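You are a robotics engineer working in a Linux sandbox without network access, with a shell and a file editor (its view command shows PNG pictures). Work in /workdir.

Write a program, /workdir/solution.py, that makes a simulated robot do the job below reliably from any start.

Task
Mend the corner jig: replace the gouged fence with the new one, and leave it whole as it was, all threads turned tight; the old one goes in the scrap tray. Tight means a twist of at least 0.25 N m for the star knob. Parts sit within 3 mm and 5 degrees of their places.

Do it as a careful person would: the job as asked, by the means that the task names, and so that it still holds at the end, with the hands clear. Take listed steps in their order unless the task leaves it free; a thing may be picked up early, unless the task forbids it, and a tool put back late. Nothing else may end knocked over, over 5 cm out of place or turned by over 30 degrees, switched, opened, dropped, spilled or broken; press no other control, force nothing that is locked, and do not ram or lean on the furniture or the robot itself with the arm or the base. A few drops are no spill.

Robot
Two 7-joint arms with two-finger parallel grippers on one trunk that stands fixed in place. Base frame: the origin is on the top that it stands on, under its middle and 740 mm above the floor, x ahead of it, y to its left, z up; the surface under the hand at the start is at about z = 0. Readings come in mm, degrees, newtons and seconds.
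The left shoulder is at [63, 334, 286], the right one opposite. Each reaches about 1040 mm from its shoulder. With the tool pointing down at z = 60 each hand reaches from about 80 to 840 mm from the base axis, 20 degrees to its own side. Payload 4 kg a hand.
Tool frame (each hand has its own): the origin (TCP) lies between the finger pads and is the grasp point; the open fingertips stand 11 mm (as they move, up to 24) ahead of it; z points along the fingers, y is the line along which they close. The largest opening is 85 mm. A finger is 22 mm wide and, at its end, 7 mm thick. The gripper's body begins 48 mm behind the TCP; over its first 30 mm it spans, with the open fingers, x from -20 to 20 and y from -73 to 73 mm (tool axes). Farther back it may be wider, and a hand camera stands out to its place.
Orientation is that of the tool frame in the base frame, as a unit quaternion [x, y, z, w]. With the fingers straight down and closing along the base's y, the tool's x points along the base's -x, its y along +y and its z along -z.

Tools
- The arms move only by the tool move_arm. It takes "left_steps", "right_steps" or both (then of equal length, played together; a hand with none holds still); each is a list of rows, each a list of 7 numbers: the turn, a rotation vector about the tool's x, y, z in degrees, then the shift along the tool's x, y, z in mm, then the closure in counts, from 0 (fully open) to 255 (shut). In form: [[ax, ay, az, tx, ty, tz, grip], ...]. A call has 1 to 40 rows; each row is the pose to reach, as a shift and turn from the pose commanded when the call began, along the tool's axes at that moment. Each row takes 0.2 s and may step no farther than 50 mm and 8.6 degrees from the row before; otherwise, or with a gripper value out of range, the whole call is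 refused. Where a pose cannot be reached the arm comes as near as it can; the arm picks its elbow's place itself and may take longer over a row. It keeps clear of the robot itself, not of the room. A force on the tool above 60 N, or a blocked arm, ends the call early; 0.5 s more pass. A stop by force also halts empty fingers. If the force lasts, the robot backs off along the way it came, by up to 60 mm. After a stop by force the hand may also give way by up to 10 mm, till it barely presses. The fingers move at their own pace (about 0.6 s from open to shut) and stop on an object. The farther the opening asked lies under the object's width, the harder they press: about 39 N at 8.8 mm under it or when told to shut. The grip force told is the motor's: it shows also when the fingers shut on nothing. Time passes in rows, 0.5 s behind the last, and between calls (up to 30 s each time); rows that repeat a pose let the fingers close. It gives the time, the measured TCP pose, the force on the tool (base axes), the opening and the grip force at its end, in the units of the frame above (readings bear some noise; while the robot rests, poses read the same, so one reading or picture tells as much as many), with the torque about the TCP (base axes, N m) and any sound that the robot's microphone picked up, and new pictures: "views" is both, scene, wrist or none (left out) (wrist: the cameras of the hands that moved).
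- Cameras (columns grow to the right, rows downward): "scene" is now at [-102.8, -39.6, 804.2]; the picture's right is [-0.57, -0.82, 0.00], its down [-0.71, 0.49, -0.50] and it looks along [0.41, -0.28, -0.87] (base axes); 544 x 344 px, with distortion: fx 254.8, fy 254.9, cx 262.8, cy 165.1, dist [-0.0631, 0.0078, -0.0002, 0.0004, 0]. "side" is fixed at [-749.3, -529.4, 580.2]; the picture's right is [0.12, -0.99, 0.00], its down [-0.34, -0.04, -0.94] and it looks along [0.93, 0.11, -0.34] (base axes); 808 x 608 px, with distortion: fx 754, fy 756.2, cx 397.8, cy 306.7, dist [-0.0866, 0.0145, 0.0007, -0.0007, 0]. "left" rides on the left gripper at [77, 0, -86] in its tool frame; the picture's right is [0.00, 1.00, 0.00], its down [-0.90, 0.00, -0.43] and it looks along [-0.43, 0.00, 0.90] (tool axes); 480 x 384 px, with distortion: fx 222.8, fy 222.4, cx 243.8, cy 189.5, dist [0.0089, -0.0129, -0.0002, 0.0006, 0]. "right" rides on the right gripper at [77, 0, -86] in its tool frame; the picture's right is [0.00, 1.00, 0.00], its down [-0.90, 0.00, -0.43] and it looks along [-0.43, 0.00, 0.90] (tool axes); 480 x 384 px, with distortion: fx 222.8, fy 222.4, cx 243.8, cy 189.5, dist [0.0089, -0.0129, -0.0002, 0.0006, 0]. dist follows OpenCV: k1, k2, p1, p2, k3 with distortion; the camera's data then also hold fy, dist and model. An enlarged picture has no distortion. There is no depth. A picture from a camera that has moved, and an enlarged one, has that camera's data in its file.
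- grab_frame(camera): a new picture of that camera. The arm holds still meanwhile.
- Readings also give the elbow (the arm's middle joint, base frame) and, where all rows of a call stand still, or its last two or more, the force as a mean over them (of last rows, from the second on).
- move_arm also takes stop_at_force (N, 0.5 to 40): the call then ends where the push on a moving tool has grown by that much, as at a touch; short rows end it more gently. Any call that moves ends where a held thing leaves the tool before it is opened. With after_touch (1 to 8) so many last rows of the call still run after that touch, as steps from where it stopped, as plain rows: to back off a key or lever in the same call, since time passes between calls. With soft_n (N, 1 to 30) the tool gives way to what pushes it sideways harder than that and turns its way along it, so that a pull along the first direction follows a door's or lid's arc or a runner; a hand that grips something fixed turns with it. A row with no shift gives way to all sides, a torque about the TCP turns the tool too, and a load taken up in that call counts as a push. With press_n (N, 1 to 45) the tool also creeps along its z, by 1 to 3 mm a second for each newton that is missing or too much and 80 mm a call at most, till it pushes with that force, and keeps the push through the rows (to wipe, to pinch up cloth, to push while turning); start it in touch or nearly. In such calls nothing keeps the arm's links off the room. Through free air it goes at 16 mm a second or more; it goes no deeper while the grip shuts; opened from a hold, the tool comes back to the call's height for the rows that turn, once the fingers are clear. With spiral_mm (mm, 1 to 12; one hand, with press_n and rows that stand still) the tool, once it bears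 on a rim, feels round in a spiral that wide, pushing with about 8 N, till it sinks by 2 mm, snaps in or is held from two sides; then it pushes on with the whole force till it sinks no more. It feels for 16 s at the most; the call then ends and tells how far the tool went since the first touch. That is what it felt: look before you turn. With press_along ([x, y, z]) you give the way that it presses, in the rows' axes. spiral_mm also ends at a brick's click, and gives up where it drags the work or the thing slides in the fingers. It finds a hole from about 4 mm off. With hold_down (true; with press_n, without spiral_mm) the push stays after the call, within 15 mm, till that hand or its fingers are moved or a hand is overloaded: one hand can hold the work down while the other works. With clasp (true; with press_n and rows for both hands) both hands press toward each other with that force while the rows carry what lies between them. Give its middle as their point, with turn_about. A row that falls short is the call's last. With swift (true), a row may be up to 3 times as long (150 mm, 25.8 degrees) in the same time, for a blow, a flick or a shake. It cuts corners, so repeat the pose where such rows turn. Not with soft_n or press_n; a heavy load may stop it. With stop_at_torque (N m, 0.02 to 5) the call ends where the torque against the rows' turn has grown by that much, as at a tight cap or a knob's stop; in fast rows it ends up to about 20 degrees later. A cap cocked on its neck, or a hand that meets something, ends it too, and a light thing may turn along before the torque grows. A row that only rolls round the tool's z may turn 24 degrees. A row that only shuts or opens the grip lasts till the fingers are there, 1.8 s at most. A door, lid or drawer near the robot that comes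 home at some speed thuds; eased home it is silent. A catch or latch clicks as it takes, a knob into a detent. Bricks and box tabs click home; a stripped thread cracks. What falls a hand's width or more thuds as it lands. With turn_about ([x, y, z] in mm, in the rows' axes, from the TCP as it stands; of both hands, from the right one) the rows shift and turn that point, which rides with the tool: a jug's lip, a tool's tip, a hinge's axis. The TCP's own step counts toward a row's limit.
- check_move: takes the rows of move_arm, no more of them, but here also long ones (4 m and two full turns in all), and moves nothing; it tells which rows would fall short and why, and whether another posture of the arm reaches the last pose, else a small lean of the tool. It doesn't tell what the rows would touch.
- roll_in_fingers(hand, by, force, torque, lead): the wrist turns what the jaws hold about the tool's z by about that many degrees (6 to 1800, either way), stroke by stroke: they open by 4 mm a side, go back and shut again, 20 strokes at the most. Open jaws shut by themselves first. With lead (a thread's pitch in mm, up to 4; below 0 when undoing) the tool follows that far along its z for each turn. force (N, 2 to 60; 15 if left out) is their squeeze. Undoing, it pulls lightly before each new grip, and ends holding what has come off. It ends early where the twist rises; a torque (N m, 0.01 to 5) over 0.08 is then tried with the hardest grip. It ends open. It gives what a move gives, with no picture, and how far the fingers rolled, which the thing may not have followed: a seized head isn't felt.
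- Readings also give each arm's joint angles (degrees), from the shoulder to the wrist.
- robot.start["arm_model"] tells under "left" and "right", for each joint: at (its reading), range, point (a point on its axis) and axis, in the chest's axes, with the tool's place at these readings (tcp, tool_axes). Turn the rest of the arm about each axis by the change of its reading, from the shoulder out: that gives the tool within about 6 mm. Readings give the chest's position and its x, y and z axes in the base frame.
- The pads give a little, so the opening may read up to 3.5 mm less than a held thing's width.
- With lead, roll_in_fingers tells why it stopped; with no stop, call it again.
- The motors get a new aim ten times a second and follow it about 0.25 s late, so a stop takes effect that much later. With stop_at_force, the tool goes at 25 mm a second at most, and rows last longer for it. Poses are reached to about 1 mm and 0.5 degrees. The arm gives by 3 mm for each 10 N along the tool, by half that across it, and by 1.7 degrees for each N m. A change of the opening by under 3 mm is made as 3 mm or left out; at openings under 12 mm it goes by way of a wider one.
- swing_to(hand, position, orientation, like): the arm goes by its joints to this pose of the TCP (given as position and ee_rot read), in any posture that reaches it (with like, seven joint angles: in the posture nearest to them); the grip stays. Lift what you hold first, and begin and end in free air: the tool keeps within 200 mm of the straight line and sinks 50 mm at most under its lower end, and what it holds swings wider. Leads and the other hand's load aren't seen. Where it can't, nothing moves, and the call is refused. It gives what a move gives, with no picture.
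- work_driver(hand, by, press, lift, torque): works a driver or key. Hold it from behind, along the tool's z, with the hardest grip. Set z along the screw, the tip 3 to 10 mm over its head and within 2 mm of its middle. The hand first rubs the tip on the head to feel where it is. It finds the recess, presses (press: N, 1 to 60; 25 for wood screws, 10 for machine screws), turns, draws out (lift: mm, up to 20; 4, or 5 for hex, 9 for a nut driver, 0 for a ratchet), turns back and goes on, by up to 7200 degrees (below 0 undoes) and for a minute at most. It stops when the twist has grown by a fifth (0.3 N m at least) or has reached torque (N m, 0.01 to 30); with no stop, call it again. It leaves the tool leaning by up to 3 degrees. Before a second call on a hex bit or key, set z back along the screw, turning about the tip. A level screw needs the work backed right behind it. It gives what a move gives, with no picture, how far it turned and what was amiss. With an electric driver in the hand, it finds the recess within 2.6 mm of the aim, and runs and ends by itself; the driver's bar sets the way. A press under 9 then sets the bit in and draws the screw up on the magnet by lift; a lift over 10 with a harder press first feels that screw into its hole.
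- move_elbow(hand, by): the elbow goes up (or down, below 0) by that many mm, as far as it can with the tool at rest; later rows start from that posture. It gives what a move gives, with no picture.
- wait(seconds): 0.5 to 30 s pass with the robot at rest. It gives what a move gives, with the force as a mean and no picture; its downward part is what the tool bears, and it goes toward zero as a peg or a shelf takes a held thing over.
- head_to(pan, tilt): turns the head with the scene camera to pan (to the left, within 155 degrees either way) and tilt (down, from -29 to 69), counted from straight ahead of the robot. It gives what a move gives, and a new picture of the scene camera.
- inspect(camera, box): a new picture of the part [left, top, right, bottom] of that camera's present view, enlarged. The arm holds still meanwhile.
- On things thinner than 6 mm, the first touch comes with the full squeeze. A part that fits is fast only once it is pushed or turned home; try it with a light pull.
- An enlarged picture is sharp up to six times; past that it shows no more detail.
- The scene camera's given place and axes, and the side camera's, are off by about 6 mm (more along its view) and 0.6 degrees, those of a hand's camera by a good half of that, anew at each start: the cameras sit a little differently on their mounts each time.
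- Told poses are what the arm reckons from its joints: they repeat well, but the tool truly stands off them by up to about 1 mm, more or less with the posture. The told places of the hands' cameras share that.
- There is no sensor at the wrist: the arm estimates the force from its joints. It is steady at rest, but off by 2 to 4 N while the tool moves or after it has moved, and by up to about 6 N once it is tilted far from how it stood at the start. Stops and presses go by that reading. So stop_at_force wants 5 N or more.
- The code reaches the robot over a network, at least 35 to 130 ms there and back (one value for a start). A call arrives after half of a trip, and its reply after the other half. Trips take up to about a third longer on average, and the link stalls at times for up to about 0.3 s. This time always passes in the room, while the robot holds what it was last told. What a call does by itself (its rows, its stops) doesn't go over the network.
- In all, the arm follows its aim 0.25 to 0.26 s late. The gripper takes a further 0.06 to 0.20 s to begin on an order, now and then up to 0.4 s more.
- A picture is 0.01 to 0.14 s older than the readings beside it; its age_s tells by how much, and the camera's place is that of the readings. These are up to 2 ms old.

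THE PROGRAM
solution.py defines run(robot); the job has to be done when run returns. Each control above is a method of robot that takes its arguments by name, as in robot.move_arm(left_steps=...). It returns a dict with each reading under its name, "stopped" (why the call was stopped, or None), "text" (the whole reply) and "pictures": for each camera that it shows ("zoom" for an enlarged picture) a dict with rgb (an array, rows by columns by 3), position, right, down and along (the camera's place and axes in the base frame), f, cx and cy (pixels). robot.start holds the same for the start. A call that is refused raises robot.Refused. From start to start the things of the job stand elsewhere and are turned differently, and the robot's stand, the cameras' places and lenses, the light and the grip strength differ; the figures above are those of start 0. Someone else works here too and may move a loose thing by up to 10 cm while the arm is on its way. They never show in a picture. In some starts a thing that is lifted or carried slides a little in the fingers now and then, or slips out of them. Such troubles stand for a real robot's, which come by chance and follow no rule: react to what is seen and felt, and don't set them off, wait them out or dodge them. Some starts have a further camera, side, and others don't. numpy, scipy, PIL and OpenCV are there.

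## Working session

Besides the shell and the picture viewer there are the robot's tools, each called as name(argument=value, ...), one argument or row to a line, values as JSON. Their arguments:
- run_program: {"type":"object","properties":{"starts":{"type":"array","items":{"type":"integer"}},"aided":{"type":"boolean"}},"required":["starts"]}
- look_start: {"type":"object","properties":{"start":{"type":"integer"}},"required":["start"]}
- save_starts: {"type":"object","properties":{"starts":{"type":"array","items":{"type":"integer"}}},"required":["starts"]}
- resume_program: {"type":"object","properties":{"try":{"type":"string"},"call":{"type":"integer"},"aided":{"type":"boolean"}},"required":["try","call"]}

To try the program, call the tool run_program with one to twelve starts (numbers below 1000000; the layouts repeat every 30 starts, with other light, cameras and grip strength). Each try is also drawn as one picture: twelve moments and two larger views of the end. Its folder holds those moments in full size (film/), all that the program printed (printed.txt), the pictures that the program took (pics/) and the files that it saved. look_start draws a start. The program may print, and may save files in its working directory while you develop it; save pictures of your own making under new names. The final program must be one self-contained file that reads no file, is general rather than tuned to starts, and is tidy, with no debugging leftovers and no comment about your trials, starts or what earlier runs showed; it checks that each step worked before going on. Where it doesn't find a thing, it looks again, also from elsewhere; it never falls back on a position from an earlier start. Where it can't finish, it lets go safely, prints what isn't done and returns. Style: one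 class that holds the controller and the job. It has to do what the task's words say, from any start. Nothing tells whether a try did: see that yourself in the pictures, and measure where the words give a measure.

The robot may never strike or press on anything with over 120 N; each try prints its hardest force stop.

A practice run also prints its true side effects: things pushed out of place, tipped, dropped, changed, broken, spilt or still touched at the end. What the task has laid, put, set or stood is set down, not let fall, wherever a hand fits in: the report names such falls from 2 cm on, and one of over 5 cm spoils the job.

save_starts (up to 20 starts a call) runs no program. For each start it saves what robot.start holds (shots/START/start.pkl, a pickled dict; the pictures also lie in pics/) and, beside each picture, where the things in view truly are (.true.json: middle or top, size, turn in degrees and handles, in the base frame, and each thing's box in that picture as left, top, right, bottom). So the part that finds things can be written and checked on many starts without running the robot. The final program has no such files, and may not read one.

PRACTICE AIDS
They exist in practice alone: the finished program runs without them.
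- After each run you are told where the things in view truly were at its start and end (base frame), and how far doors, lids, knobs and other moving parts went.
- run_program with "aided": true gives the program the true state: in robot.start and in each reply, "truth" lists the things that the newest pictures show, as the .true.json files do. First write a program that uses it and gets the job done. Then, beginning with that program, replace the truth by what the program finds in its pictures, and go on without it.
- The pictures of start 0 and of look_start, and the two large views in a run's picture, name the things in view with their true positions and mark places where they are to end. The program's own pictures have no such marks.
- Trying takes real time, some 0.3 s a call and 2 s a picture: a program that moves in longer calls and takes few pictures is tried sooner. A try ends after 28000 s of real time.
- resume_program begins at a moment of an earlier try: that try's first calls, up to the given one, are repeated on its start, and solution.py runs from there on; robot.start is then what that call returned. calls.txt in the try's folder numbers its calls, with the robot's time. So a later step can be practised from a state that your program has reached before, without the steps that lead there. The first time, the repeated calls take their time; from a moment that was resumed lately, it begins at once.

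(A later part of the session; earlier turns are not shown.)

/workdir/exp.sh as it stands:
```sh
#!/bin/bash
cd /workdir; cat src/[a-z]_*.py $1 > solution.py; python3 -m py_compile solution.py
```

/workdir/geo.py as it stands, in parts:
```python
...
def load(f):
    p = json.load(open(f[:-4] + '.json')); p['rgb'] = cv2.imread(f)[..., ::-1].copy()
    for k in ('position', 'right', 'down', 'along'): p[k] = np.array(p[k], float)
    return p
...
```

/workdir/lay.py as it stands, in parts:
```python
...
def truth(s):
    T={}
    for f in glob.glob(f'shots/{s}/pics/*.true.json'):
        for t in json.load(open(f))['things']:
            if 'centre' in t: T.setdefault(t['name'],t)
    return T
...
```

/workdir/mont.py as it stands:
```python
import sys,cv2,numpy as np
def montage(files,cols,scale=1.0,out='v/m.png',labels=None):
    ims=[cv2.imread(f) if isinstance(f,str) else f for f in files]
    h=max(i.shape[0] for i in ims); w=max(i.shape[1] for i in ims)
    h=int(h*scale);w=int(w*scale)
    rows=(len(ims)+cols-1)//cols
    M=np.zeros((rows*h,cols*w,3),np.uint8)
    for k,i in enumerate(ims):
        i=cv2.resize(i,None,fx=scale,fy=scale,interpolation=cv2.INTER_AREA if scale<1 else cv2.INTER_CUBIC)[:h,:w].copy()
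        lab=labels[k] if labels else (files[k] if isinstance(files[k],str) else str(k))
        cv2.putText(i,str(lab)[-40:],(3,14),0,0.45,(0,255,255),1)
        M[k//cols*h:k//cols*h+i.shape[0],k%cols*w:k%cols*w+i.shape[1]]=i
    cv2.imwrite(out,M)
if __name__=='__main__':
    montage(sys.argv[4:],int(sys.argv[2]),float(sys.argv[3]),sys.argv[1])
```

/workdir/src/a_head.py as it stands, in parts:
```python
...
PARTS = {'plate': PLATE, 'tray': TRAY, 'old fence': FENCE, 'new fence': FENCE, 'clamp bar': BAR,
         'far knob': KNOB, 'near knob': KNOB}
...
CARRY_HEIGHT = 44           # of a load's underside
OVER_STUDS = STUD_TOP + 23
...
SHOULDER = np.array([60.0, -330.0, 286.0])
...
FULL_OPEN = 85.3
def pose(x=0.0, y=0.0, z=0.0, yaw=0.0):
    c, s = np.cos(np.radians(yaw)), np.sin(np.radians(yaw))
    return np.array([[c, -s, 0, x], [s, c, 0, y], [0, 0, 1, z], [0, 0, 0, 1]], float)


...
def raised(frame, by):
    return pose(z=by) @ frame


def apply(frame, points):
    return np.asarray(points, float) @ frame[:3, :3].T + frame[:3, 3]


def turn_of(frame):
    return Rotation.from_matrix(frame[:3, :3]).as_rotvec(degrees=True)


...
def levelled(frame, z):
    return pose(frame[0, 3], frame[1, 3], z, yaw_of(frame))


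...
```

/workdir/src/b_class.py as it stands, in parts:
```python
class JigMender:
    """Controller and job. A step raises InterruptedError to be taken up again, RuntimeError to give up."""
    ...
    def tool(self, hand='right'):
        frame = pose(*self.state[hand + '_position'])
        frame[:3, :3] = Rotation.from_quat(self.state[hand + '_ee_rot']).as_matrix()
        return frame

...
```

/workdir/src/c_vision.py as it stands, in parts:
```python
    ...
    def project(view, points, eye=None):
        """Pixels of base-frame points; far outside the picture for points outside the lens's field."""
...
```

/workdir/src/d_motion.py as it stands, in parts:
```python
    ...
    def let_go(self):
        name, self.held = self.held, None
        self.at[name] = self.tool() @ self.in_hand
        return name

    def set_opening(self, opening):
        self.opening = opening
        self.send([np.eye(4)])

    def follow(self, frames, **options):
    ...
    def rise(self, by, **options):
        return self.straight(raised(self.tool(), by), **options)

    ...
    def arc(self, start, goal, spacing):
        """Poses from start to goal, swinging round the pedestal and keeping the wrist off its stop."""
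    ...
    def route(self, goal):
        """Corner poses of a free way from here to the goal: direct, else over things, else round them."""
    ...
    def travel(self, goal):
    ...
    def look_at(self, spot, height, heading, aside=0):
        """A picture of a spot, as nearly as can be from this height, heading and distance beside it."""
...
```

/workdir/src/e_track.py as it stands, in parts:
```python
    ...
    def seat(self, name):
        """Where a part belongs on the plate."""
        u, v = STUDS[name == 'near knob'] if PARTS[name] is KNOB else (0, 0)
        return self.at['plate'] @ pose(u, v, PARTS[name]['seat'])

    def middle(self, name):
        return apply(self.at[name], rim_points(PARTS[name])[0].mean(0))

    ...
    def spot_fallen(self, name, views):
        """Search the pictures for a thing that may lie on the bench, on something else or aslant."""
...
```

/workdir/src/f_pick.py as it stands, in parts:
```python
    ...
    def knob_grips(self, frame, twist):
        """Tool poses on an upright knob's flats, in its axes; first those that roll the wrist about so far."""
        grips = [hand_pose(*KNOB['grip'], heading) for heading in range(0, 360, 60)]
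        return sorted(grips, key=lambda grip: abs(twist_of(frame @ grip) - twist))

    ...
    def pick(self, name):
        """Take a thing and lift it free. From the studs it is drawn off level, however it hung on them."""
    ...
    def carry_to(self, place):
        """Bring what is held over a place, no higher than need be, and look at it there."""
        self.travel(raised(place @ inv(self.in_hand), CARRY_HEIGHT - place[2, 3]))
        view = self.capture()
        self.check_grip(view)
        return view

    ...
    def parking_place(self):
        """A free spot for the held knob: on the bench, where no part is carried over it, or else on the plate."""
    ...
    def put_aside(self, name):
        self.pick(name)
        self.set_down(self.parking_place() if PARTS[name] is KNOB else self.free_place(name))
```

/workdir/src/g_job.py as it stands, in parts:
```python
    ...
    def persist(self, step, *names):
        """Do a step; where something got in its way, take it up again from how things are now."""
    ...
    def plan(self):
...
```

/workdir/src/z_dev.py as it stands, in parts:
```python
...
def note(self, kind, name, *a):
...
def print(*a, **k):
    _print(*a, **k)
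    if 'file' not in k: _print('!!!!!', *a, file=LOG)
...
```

View /workdir/v/m.png

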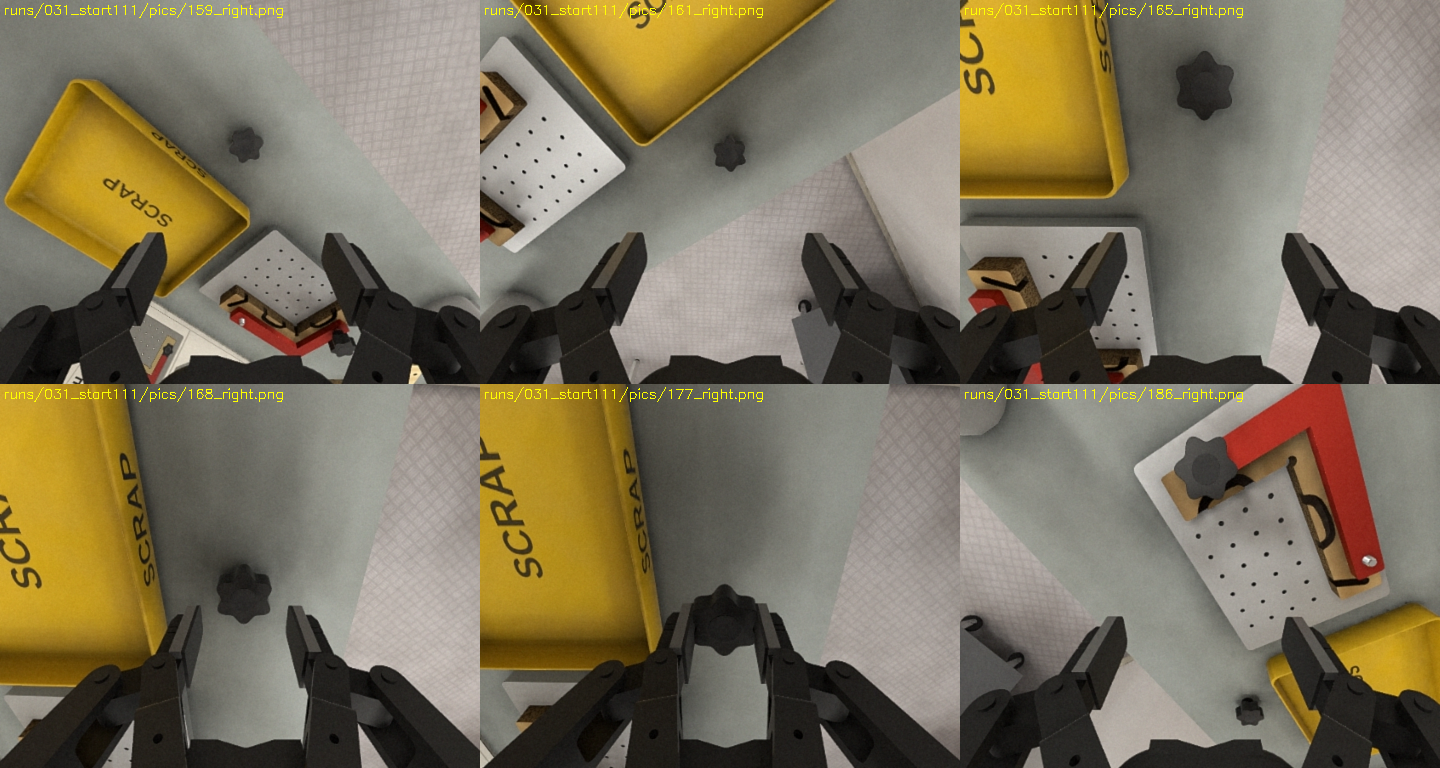

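```bash
cd /workdir && cp solution.py old/final_b.py && rm -rf old/src_031 && cp -r src old/src_031 && cat e11.py; cat src/z_dev.py
```

```text
import os
class Dropper(JigMender):
    def travel(self, goal):
        key = (self.held, 'old fence' in self.at and self.at['old fence'][2, 3] < 10)
        far = norm(goal[:2, 3] - self.tool()[:2, 3]) > 100
        if not (self.held and PARTS[self.held] is not KNOB and far and key not in self.done):
            return JigMender.travel(self, goal)
        self.done.add(key)
        corners = self.route(goal)
        frames = [frame for a, b in zip(corners, corners[1:]) if norm(a - b) > 0.1 for frame in self.arc(a, b, 30)]
        k = int(self.dice.uniform(0.15, 0.9) * len(frames))
        self.follow(frames[:max(k - 4, 0)])
        back = inv(self.tool()); part = frames[max(k - 4, 0):k + 2]
        wide = int(255 * (1 - (PARTS[self.held]['width'] + 12) / FULL_OPEN))
        rows = [[*turn_of(back @ f).tolist(), *(back @ f)[:3, 3].tolist(), wide if i >= len(part) - 3 else 255] for i, f in enumerate(part)]
        log('DROP', self.held, k, len(frames))
        self.state = self.robot.move_arm(right_steps=rows + rows[-1:] * 2)
        self.opening = PARTS[self.held]['width'] + 12
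        self.lose(self.let_go(), 'was dropped on purpose')
def run(robot):
    spy = Spy(robot); m = Dropper(spy); spy.m = m
    m.done = set(); m.dice = np.random.default_rng(int(os.getpid()) + int(time.time()))
    m.run()


# ================= development wrapper (not part of the final program)
import pickle, time, traceback
np.set_printoptions(suppress=True, linewidth=220, precision=2)
LOG = open('log.txt', 'w')
def log(*a):
    print(*a, file=LOG); LOG.flush()
def tilt_of(frame): return np.degrees(np.arccos(np.clip(frame[2, 2], -1, 1)))
def six(T): return np.r_[T[:3, 3], yaw_of(T), tilt_of(T)].round(2)
class Spy:
    def __init__(s, robot):
        s.r = robot; s.start = robot.start; s.Refused = robot.Refused; s.n = 0; s.truth = {}; s.m = None
    def __getattr__(s, name):
        f = getattr(s.r, name)
        def call(**kw):
            if s.m is not None:
                pickle.dump({k: v for k, v in s.m.__dict__.items() if k not in ('robot', 'state', 'map_xy', 'bench', 'plan')}, open(f'state_{s.n:03d}.pkl', 'wb')) if s.mark else None
                s.mark = False
            rep = f(**kw); s.n += 1
            rows = kw.get('right_steps'); opts = {k: v for k, v in kw.items() if not k.endswith('steps') and k not in ('hand', 'camera', 'press_along')}
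            if 'right_position' in rep:
                T = pose(*rep['right_position']); T[:3, :3] = Rotation.from_quat(rep['right_ee_rot']).as_matrix()
                log(f'#{s.n} t{rep["time"]:.0f}', name[:4], f'{len(rows)}x' if rows else '', np.round(rows[-1], 1) if rows else '', opts or '', '->', np.round(T[:3, 3], 1), f'h{yaw_of(T):.1f} l{180 - tilt_of(T):.1f}', 'F', rep['right_wrist_force'], 'w', rep['right_gripper_width'],
                    'J', np.int32(np.round(rep['right_joint angles']))[[0, 1, 2, 3, 6]], (rep['stopped'] or '')[:70], *[f'{k}={rep[k]}' for k in rep if not k.startswith(('right_', 'left_', 'chest', 'head', 'right joints', 'left joints')) and k not in ('time', 'stopped', 'text', 'pictures', 'truth')])
            else:
                log(f'#{s.n}', name)
            seen = {}
            for t in rep.get('truth') or []:
                if 'centre' in t: seen.setdefault(t['name'], []).append((*t['centre'], t['yaw'], t['tilt']))
            for k, v in seen.items():
                if s.truth.get(k) != v: log('      TRUTH', k, v); s.truth[k] = v
            return rep
        return call
    mark = False
def note(self, kind, name, *a):
    if kind == 'step':
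        log('=====', name); self.robot.mark = True
        if self.bench is not None: np.save('bench.npy', self.bench)
    elif kind in ('confirm', 'spot', 'grip'):
        frame, share, views = a
        c = apply(frame, np.concatenate(blocks(PARTS[name]))); c = apply(frame, (np.concatenate(blocks(PARTS[name])).min(0) + np.concatenate(blocks(PARTS[name])).max(0)) / 2)
        log('  ', kind, name, 'centre', c.round(2), six(frame)[3:], f'share {share:.2f}', six(inv(self.tool()) @ frame @ hand_pose(*PARTS[name]['grip'], 180)) if kind == 'grip' else '')
        view = views[-1]; im = cv2.resize(np.uint8(view['rgb'][..., ::-1]), None, fx=2, fy=2, interpolation=cv2.INTER_CUBIC)
        for u, v in self.project(view, apply(frame, rim_points(PARTS[name])[0])):
            if abs(u) < 2000: cv2.circle(im, (int(2 * u + 1), int(2 * v + 1)), 1, (0, 255, 0), -1)
        cv2.imwrite(f'fit_{self.robot.n:03d}_{kind}.jpg', im)
    elif kind == 'miss': log('   miss', a[0].ravel().round(2), 'plate', six(self.at['plate']), 'creep', ((a[1]['told'] @ inv(self.camera_mount))[:3, 3] - self.tool()[:3, 3]).round(2))
    elif kind == 'knob': pass
    else: log('  ', kind, name, *a)
JigMender.note = note
_print = print
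def print(*a, **k):
    _print(*a, **k)
    if 'file' not in k: _print('!!!!!', *a, file=LOG)
def run(robot):
    spy = Spy(robot); m = JigMender(spy); spy.m = m
    m.run()
    log('mount', m.mount_fix[:3, 3], turn_of(m.mount_fix))
def resume(robot, run, n, step):
    m = restored(robot, run, n); plan = m.plan(); m.plan = lambda: plan[step:]
    m.opening = 0 if m.held else m.width(); m.run()
def restored(robot, run, n):
    m = JigMender.__new__(JigMender); spy = Spy(robot); spy.m = m; m.robot = spy; m.state = robot.start
    m.__dict__.update(pickle.load(open(f'/workdir/runs/{run}/state_{n:03d}.pkl', 'rb')))
    m.bench = np.load(f'/workdir/runs/{run}/bench.npy')
    m.map_xy = np.stack(np.meshgrid(np.arange(-60, 900, 3.0), np.arange(-880, 200, 3.0)), -1)
    return m
```

```bash
cd /workdir && grep -c "" runs/0{21,22,24,27,28,31}_start*/printed.txt | head -0; for r in 021 022 024 031; do echo run $r; cat runs/${r}_start*/printed.txt | grep -v "^ *$" | grep "trying again" | sed 's/^[0-9. ]*//' | sort | uniq -c | sort -rn; done
```

```text
run 021
      6 there is no free way for the hand; trying again
      1 the new fence has been moved; trying again
      1 the clamp bar slipped out of the fingers; trying again
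run 022
      8 the new fence had to be laid down for a better grip; trying again
      4 the hand did not arrive (out of reach); trying again
      1 the old fence slipped out of the fingers; trying again
      1 the new fence slipped out of the fingers; trying again
      1 the new fence has been moved; trying again
      1 the near knob did not take to its thread; trying again
run 024
     11 the new fence had to be laid down for a better grip; trying again
      3 the new fence slipped out of the fingers; trying again
      2 the old fence slipped out of the fingers; trying again
      1 the new fence has been moved; trying again
      1 the clamp bar slipped out of the fingers; trying again
run 031
      9 the new fence had to be laid down for a better grip; trying again
      2 the clamp bar slipped out of the fingers; trying again
      1 the new fence slipped out of the fingers; trying again
      1 the new fence did not go over the studs; trying again
      1 the far knob was not where it had been; trying again
      1 the far knob slipped out of the fingers; trying again
```

```bash
cd /workdir && cat > e15.py <<'EOF'
import os
def drop_on_way(self, goal):
    corners = self.route(goal)
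    frames = [frame for a, b in zip(corners, corners[1:]) if norm(a - b) > 0.1 for frame in self.arc(a, b, 30)]
    k = int(self.dice.uniform(0.15, 1.0) * len(frames))
    self.follow(frames[:max(k - 4, 0)])
    back = inv(self.tool()); part = frames[max(k - 4, 0):k + 2]
    wide = int(255 * (1 - (PARTS[self.held]['width'] + 8) / FULL_OPEN))
    rows = [[*turn_of(back @ f).tolist(), *(back @ f)[:3, 3].tolist(), wide if i >= len(part) - 3 else 255] for i, f in enumerate(part)]
    log('DROP', self.held, k, len(frames))
    self.state = self.robot.move_arm(right_steps=rows + rows[-1:] * 2)
    self.opening = PARTS[self.held]['width'] + 8
    return self.let_go()
def run(robot):
    spy = Spy(robot); m = JigMender(spy); spy.m = m
    m.dice = np.random.default_rng(int(os.getpid()) + int(time.time()))
    for step in m.plan()[:3]: m.persist(*step[1:])
    for name in ('far knob', 'near knob'):
        m.lost = None
        m.persist(m.unscrew, name)
        for trip in range(4):
            if trip % 2 == 0: goal = raised(m.parking_place() @ inv(m.in_hand), CARRY_HEIGHT)
            else:
                goal = levelled(m.seat(name), OVER_STUDS) @ m.knob_grips(m.seat(name), 100)[0]
            drop_on_way(m, goal); m.lost = name
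            m.note('step', 'dropped')
            m.rise(max(0, 115 - m.tool()[2, 3])); m.set_opening(FULL_OPEN)
            x, y = m.middle(name)[:2]
            inward = np.degrees(np.arctan2(SHOULDER[1] - y, SHOULDER[0] - x)); views = []
            for turn in (-50, 50, 0):
                with suppress(InterruptedError):
                    views.append(m.look_at((x, y), 190 if turn else 260, inward + turn, aside=70))
            knobs = spy.truth.get('star knob', [])
            mine = min(knobs, key=lambda k: np.hypot(k[0] - x, k[1] - y))
            local = apply(inv(m.at['plate']), mine[:3]).round(0)
            print('RESULT', name, trip, mine, 'plate', local, 'call', spy.n)
            pickle.dump((views, mine, {k: v for k, v in m.__dict__.items() if k not in ('robot', 'state', 'map_xy', 'bench', 'plan')}), open(f'drop_{name[0]}{trip}.pkl', 'wb'))
            if mine[4] > 8 or not m.spot_fallen(name, views):
                m.at[name] = pose(mine[0], mine[1], mine[2] - 14); break
            m.lost = None
            try: m.pick(name)
            except (InterruptedError, RuntimeError) as e: print('pick failed', e); break
            if trip == 3: m.put_aside(name)
            elif trip % 2 == 0: m.carry_to(m.parking_place())
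            else: m.travel(goal)
    m.held = None; m.rise(60)
EOF
./exp.sh e15.py; python3 - <<'EOF'
import json,glob
f=sorted(glob.glob('/workdir/shots/0/pics/*right.true.json'))
print(f)
print(open(f[0]).read()[:1500])
EOF
```

```text
['/workdir/shots/0/pics/000_right.true.json']
{"time_s": 0.0, "things": [{"name": "new fence", "centre": [188.0, -196.0, 9.0], "size": [185.0, 135.0, 18.0], "yaw": 3.0, "tilt": 0, "foot_top_z": [0.0, 18.0]}, {"name": "clamp bar", "centre": [356.0, -367.0, 40.0], "size": [162.0, 117.0, 10.0], "yaw": -45.0, "tilt": 0, "foot_top_z": [35.0, 45.0], "box": [296, -14, 426, 144]}, {"name": "star knob", "centre": [434.0, -379.0, 59.0], "size": [40.0, 35.0, 28.0], "yaw": -45.0, "tilt": 0, "foot_top_z": [45.0, 73.0], "box": [300, 120, 336, 156]}, {"name": "star knob", "centre": [278.0, -347.0, 59.0], "size": [40.0, 35.0, 28.0], "yaw": -45.0, "tilt": 0, "foot_top_z": [45.0, 73.0], "box": [368, -13, 381, -8]}, {"name": "gouged fence", "centre": [358.0, -381.0, 26.0], "size": [185.0, 135.0, 18.0], "yaw": -45.0, "tilt": 0, "foot_top_z": [17.0, 35.0], "box": [273, -14, 390, 159]}, {"name": "scrap tray", "top": [573.0, -572.0, 4.0], "size": [236.0, 192.0], "yaw": -45.0}, {"name": "jig plate", "centre": [361.0, -388.0, 26.0], "size": [240.0, 170.0, 52.0], "yaw": -45.0, "tilt": 0, "foot_top_z": [0.0, 52.0], "box": [193, -14, 429, 177]}, {"name": "scrap tray", "centre": [573.0, -572.0, 18.0], "size": [245.0, 200.0, 35.0], "yaw": -45.0, "tilt": 0, "foot_top_z": [0.0, 35.0], "box": [82, 119, 274, 291]}, {"name": "jig leaflet", "centre": [641.0, -261.0, 133.0], "size": [420.0, 193.0, 265.0], "yaw": -29.0, "tilt": 0, "foot_top_z": [0.0, 265.0], "box": [252, 110, 496, 393]}]}
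```

run_program(
  starts=[0,2,3,5,8,13],
  aided=true,
)

```text
start 0: the program ran to its end; ended at 490 s after 295 calls; force stops 0; side effects: none; picture: runs/032_start0/film.png
truly, at the start (base frame, mm): new fence middle [188.0, -196.0, 9.0], turned 3.0 degrees; clamp bar middle [356.0, -367.0, 40.0], turned -45.0 degrees; star knob middle [434.0, -379.0, 59.0], turned -45.0 degrees; star knob middle [278.0, -347.0, 59.0], turned -45.0 degrees; gouged fence middle [358.0, -381.0, 26.0], turned -45.0 degrees; scrap tray top [573.0, -572.0, 4.0], turned -45.0 degrees; jig plate middle [361.0, -388.0, 26.0], turned -45.0 degrees; scrap tray middle [573.0, -572.0, 18.0], turned -45.0 degrees; jig leaflet middle [641.0, -261.0, 133.0], turned -29.0 degrees
truly, at the end (base frame, mm): new fence middle [188.0, -196.0, 9.0], turned 3.0 degrees; clamp bar middle [355.0, -366.0, 40.0], turned -44.0 degrees; star knob middle [462.0, -481.0, 14.0], turned -14.0 degrees; star knob middle [413.0, -427.0, 31.0], turned 54.0 degrees; gouged fence middle [357.0, -380.0, 26.0], turned -44.0 degrees; scrap tray top [574.0, -572.0, 4.0], turned -45.0 degrees; jig plate middle [361.0, -387.0, 26.0], turned -44.0 degrees; scrap tray middle [574.0, -572.0, 18.0], turned -45.0 degrees; jig leaflet middle [641.0, -261.0, 133.0], turned -29.0 degrees
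RESULT far knob 0 (466.0, -473.0, 26.0, -22.0, 116) plate [134.  14.  26.] call 135
RESULT near knob 0 (389.0, -471.0, 31.0, 38.0, 0) plate [ 78. -40.  31.] call 249
RESULT near knob 1 (378.0, -452.0, 31.0, 80.0, 0) plate [ 57. -34.  31.] call 270
RESULT near knob 2 (413.0, -427.0, 31.0, 54.0, 180) plate [65.  8. 31.] call 294

start 2: the program ran to its end; ended at 398 s after 254 calls; force stops 0; side effects: none; picture: runs/032_start2/film.png
truly, at the start (base frame, mm): new fence middle [188.0, -44.0, 9.0], turned 138.0 degrees; clamp bar middle [356.0, -367.0, 40.0], turned -45.0 degrees; star knob middle [434.0, -379.0, 59.0], turned -45.0 degrees; star knob middle [278.0, -347.0, 59.0], turned -45.0 degrees; gouged fence middle [358.0, -381.0, 26.0], turned -45.0 degrees; scrap tray top [573.0, -572.0, 4.0], turned -45.0 degrees; jig leaflet middle [535.0, -111.0, 133.0], turned -46.0 degrees; jig plate middle [361.0, -388.0, 26.0], turned -45.0 degrees; scrap tray middle [573.0, -572.0, 18.0], turned -45.0 degrees
truly, at the end (base frame, mm): new fence middle [188.0, -44.0, 9.0], turned 138.0 degrees; clamp bar middle [355.0, -367.0, 40.0], turned -45.0 degrees; star knob middle [429.0, -524.0, 17.0], turned -84.0 degrees; star knob middle [394.0, -433.0, 34.0], turned 109.0 degrees; gouged fence middle [357.0, -381.0, 26.0], turned -45.0 degrees; scrap tray top [575.0, -574.0, 4.0], turned -44.0 degrees; jig plate middle [360.0, -388.0, 26.0], turned -45.0 degrees; scrap tray middle [575.0, -574.0, 18.0], turned -44.0 degrees
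RESULT far knob 0 (431.0, -521.0, 17.0, -81.0, 79) plate [144. -44.  17.] call 134
RESULT near knob 0 (429.0, -524.0, 17.0, -84.0, 90) plate [144. -48.  17.] call 253

start 3: the program ran to its end; ended at 518 s after 307 calls; force stops 0; side effects: none; picture: runs/032_start3/film.png
truly, at the start (base frame, mm): new fence middle [199.0, -126.0, 9.0], turned -30.0 degrees; clamp bar middle [356.0, -367.0, 40.0], turned -45.0 degrees; star knob middle [434.0, -379.0, 59.0], turned -45.0 degrees; star knob middle [278.0, -347.0, 59.0], turned -45.0 degrees; gouged fence middle [358.0, -381.0, 26.0], turned -45.0 degrees; scrap tray top [573.0, -572.0, 4.0], turned -45.0 degrees; jig plate middle [361.0, -388.0, 26.0], turned -45.0 degrees; scrap tray middle [573.0, -572.0, 18.0], turned -45.0 degrees; jig leaflet middle [600.0, -244.0, 133.0], turned -48.0 degrees
truly, at the end (base frame, mm): new fence middle [199.0, -126.0, 9.0], turned -30.0 degrees; clamp bar middle [356.0, -368.0, 40.0], turned -44.0 degrees; star knob middle [405.0, -613.0, 17.0], turned 89.0 degrees; star knob middle [344.0, -362.0, 34.0], turned 52.0 degrees; gouged fence middle [358.0, -382.0, 26.0], turned -44.0 degrees; scrap tray top [573.0, -572.0, 4.0], turned -45.0 degrees; jig plate middle [361.0, -389.0, 26.0], turned -44.0 degrees; jig leaflet middle [600.0, -244.0, 133.0], turned -48.0 degrees; scrap tray middle [573.0, -572.0, 18.0], turned -45.0 degrees
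RESULT far knob 0 (405.0, -613.0, 17.0, 89.0, 90) plate [ 189. -129.   17.] call 142
RESULT near knob 0 (333.0, -399.0, 31.0, 46.0, 0) plate [-13. -29.  31.] call 260
RESULT near knob 1 (355.0, -427.0, 31.0, 63.0, 0) plate [ 23. -33.  31.] call 286
RESULT near knob 2 (344.0, -362.0, 34.0, 52.0, 90) plate [-31.   5.  34.] call 306

start 5: the program ran to its end; ended at 495 s after 280 calls; force stops 0; side effects: none; picture: runs/032_start5/film.png
truly, at the start (base frame, mm): new fence middle [230.0, -112.0, 9.0], turned -102.0 degrees; clamp bar middle [391.0, -402.0, 40.0], turned -45.0 degrees; star knob middle [469.0, -414.0, 59.0], turned -45.0 degrees; star knob middle [313.0, -383.0, 59.0], turned -45.0 degrees; gouged fence middle [393.0, -417.0, 26.0], turned -45.0 degrees; scrap tray top [609.0, -608.0, 4.0], turned -45.0 degrees; jig plate middle [397.0, -424.0, 26.0], turned -45.0 degrees; jig leaflet middle [611.0, -296.0, 133.0], turned -42.0 degrees; scrap tray middle [609.0, -608.0, 18.0], turned -45.0 degrees
truly, at the end (base frame, mm): new fence middle [230.0, -112.0, 9.0], turned -102.0 degrees; clamp bar middle [391.0, -402.0, 40.0], turned -45.0 degrees; star knob middle [442.0, -458.0, 31.0], turned 33.0 degrees; star knob middle [461.0, -563.0, 17.0], turned 47.0 degrees; gouged fence middle [393.0, -416.0, 26.0], turned -45.0 degrees; scrap tray top [609.0, -608.0, 4.0], turned -45.0 degrees; jig plate middle [397.0, -423.0, 26.0], turned -45.0 degrees; jig leaflet middle [611.0, -296.0, 133.0], turned -42.0 degrees; scrap tray middle [609.0, -608.0, 18.0], turned -45.0 degrees
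RESULT far knob 0 (468.0, -673.0, 14.0, 13.0, 0) plate [ 228. -125.   14.] call 139
pick failed the far knob was not where it had been
RESULT near knob 0 (468.0, -673.0, 14.0, 13.0, 0) plate [ 227. -127.   14.] call 258
RESULT near knob 1 (442.0, -458.0, 31.0, 33.0, 180) plate [58.  7. 31.] call 279

start 8: the program ran to its end; ended at 406 s after 255 calls; force stops 0; side effects: none; picture: runs/032_start8/film.png
truly, at the start (base frame, mm): new fence middle [260.0, -311.0, 9.0], turned -119.0 degrees; clamp bar middle [427.0, -437.0, 40.0], turned -45.0 degrees; star knob middle [505.0, -450.0, 59.0], turned -45.0 degrees; star knob middle [349.0, -418.0, 59.0], turned -45.0 degrees; gouged fence middle [428.0, -452.0, 26.0], turned -45.0 degrees; scrap tray top [644.0, -643.0, 4.0], turned -45.0 degrees; jig plate middle [432.0, -459.0, 26.0], turned -45.0 degrees; jig leaflet middle [561.0, -191.0, 133.0], turned -53.0 degrees; scrap tray middle [644.0, -643.0, 18.0], turned -45.0 degrees
truly, at the end (base frame, mm): new fence middle [260.0, -311.0, 9.0], turned -119.0 degrees; clamp bar middle [426.0, -438.0, 40.0], turned -45.0 degrees; star knob middle [363.0, -655.0, 14.0], turned -171.0 degrees; star knob middle [400.0, -647.0, 14.0], turned 55.0 degrees; gouged fence middle [428.0, -452.0, 26.0], turned -45.0 degrees; scrap tray top [644.0, -643.0, 4.0], turned -45.0 degrees; scrap tray middle [644.0, -643.0, 18.0], turned -45.0 degrees; jig plate middle [431.0, -459.0, 26.0], turned -45.0 degrees
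RESULT far knob 0 (366.0, -655.0, 14.0, -170.0, 180) plate [  91. -186.   14.] call 138
RESULT near knob 0 (400.0, -647.0, 14.0, 55.0, 180) plate [ 110. -156.   14.] call 254

start 13: the program ran to its end; ended at 414 s after 254 calls; force stops 0; side effects: none; picture: runs/032_start13/film.png
truly, at the start (base frame, mm): new fence middle [189.0, -164.0, 9.0], turned 180.0 degrees; clamp bar middle [427.0, -437.0, 40.0], turned -45.0 degrees; star knob middle [505.0, -450.0, 59.0], turned -45.0 degrees; star knob middle [349.0, -418.0, 59.0], turned -45.0 degrees; gouged fence middle [429.0, -452.0, 26.0], turned -45.0 degrees; scrap tray top [644.0, -643.0, 4.0], turned -45.0 degrees; jig plate middle [432.0, -459.0, 26.0], turned -45.0 degrees; jig leaflet middle [642.0, -329.0, 133.0], turned -44.0 degrees; scrap tray middle [644.0, -643.0, 18.0], turned -45.0 degrees
truly, at the end (base frame, mm): new fence middle [189.0, -164.0, 9.0], turned 180.0 degrees; clamp bar middle [426.0, -438.0, 40.0], turned -45.0 degrees; star knob middle [530.0, -704.0, 17.0], turned 119.0 degrees; star knob middle [490.0, -756.0, 14.0], turned -120.0 degrees; gouged fence middle [428.0, -453.0, 26.0], turned -45.0 degrees; scrap tray top [644.0, -643.0, 4.0], turned -45.0 degrees; scrap tray middle [644.0, -643.0, 18.0], turned -45.0 degrees; jig plate middle [432.0, -460.0, 26.0], turned -45.0 degrees
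RESULT far knob 0 (530.0, -704.0, 17.0, 119.0, 90) plate [ 242. -105.   17.] call 139
RESULT near knob 0 (530.0, -704.0, 17.0, 119.0, 90) plate [ 242. -105.   17.] call 253
```

```bash
cd /workdir && cat off.py t20.py | head -70; cat > t60.py <<'EOF'
import pickle,glob,cv2,numpy as np,sys
sys.path.insert(0,'/workdir/old'); import final_b as S
from mont import montage
ims=[];labs=[]
for f in sorted(glob.glob('runs/032_*/drop_*.pkl')):
    views,mine,st=pickle.load(open(f,'rb'))
    if mine[4]==0 and len(ims)>8: continue
    for v in views:
        u,w=S.JigMender.project(v,np.array(mine[:3]))
        im=cv2.getRectSubPix(np.uint8(v['rgb'][...,::-1]),(72,72),(float(u),float(w)))
        ims.append(im);labs.append(f[14:-4].replace('drop_','')+' %d'%mine[4])
montage(ims,9,2.4,'v/m.png',labs)
EOF
python3 t60.py
```

```text
"""offline harness"""
import glob, json, pickle, time, sys
src=''.join(open(f).read() for f in sorted(glob.glob('/workdir/src/[a-y]_*.py')))
exec(compile(src,'core','exec'))
from geo import load
from mont import montage
np.set_printoptions(suppress=True,linewidth=200,precision=2)
MOUNT=np.eye(4); MOUNT[:3,3]=(77,0,-86); a=np.arcsin(0.4305); MOUNT[:3,:3]=np.c_[(0,1,0),(-np.cos(a),0,-np.sin(a)),(-np.sin(a),0,np.cos(a))]
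class Fake:
    start=dict(left_position=[190,230,610],left_ee_rot=[0,1,0,0],right_position=[400,-400,300],right_ee_rot=[0,1,0,0],right_gripper_width=85.3,pictures=dict(right=dict(position=(np.array([[-1,0,0,400],[0,1,0,-400],[0,0,-1,300],[0,0,0,1.]])@MOUNT)[:3,3],**dict(zip(('right','down','along'),(np.diag([-1,1,-1.])@MOUNT[:3,:3]).T)))))
    def grab_frame(s,camera): return dict(pictures=dict(right=s.pic))
JigMender.note=lambda *a:None
def new(): return JigMender(Fake())
def getview(m,f,w=85.3):
    p=load(f); m.robot.pic=p
    E=np.eye(4); E[:3,3]=p['position']; E[:3,:3]=np.c_[p['right'],p['down'],p['along']]
    T=E@inv(MOUNT); m.state=dict(Fake.start,right_position=T[:3,3],right_ee_rot=Rotation.from_matrix(T[:3,:3]).as_quat(),right_gripper_width=w)
    return m.capture()
def tilt_of(frame): return np.degrees(np.arccos(np.clip(frame[2, 2], -1, 1)))
def six(T): return np.r_[T[:3,3],yaw_of(T),tilt_of(T)].round(2)
def draw(m,view,items,scale=2,marks=None):
    im=cv2.resize(np.uint8(view['rgb'][...,::-1]),None,fx=scale,fy=scale,interpolation=cv2.INTER_CUBIC)
    for part,T in items:
        P=apply(T,rim_points(part)[0] if isinstance(part,dict) else part)
        for u,v in m.project(view,P):
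            if abs(u)<2000: cv2.circle(im,(int((u+.5)*scale),int((v+.5)*scale)),1 if not isinstance(part,dict) else 0,(0,255,0),-1)
    if marks is not None:
        for u,v in marks: cv2.circle(im,(int((u+.5)*scale),int((v+.5)*scale)),1,(255,0,0),-1)
    return im
from lay import *
def restore(run,n):
    m=new(); m.__dict__.update(pickle.load(open(f'runs/{run}/state_{n:03d}.pkl','rb'))); m.bench=np.load(f'runs/{run}/bench.npy'); return m
if __name__=='__main__':
    m=restore('013_start9',89)
    for n,T in m.at.items(): print(n,six(T))
    print(six(m.leaflet))
    part=FENCE; solids=m.obstacles(leave_out=['new fence'])
    hand=np.concatenate(hand_blocks(part['width']+20,18))
    for c,g in m.grips(part):
        t=m.at['new fence']@g
        if m.in_reach(t):
            print(round(c),six(g),'wrist',[norm(wrist_of(raised(t,l))).round() for l in (0,60)],'tw',twist_of(t).round(),[ (round(m.clearance(apply(raised(t,l),hand),solids),1),int(np.argmin([m.clearance(apply(raised(t,l),hand),[s]) for s in solids]))) for l in (0,60)])
```

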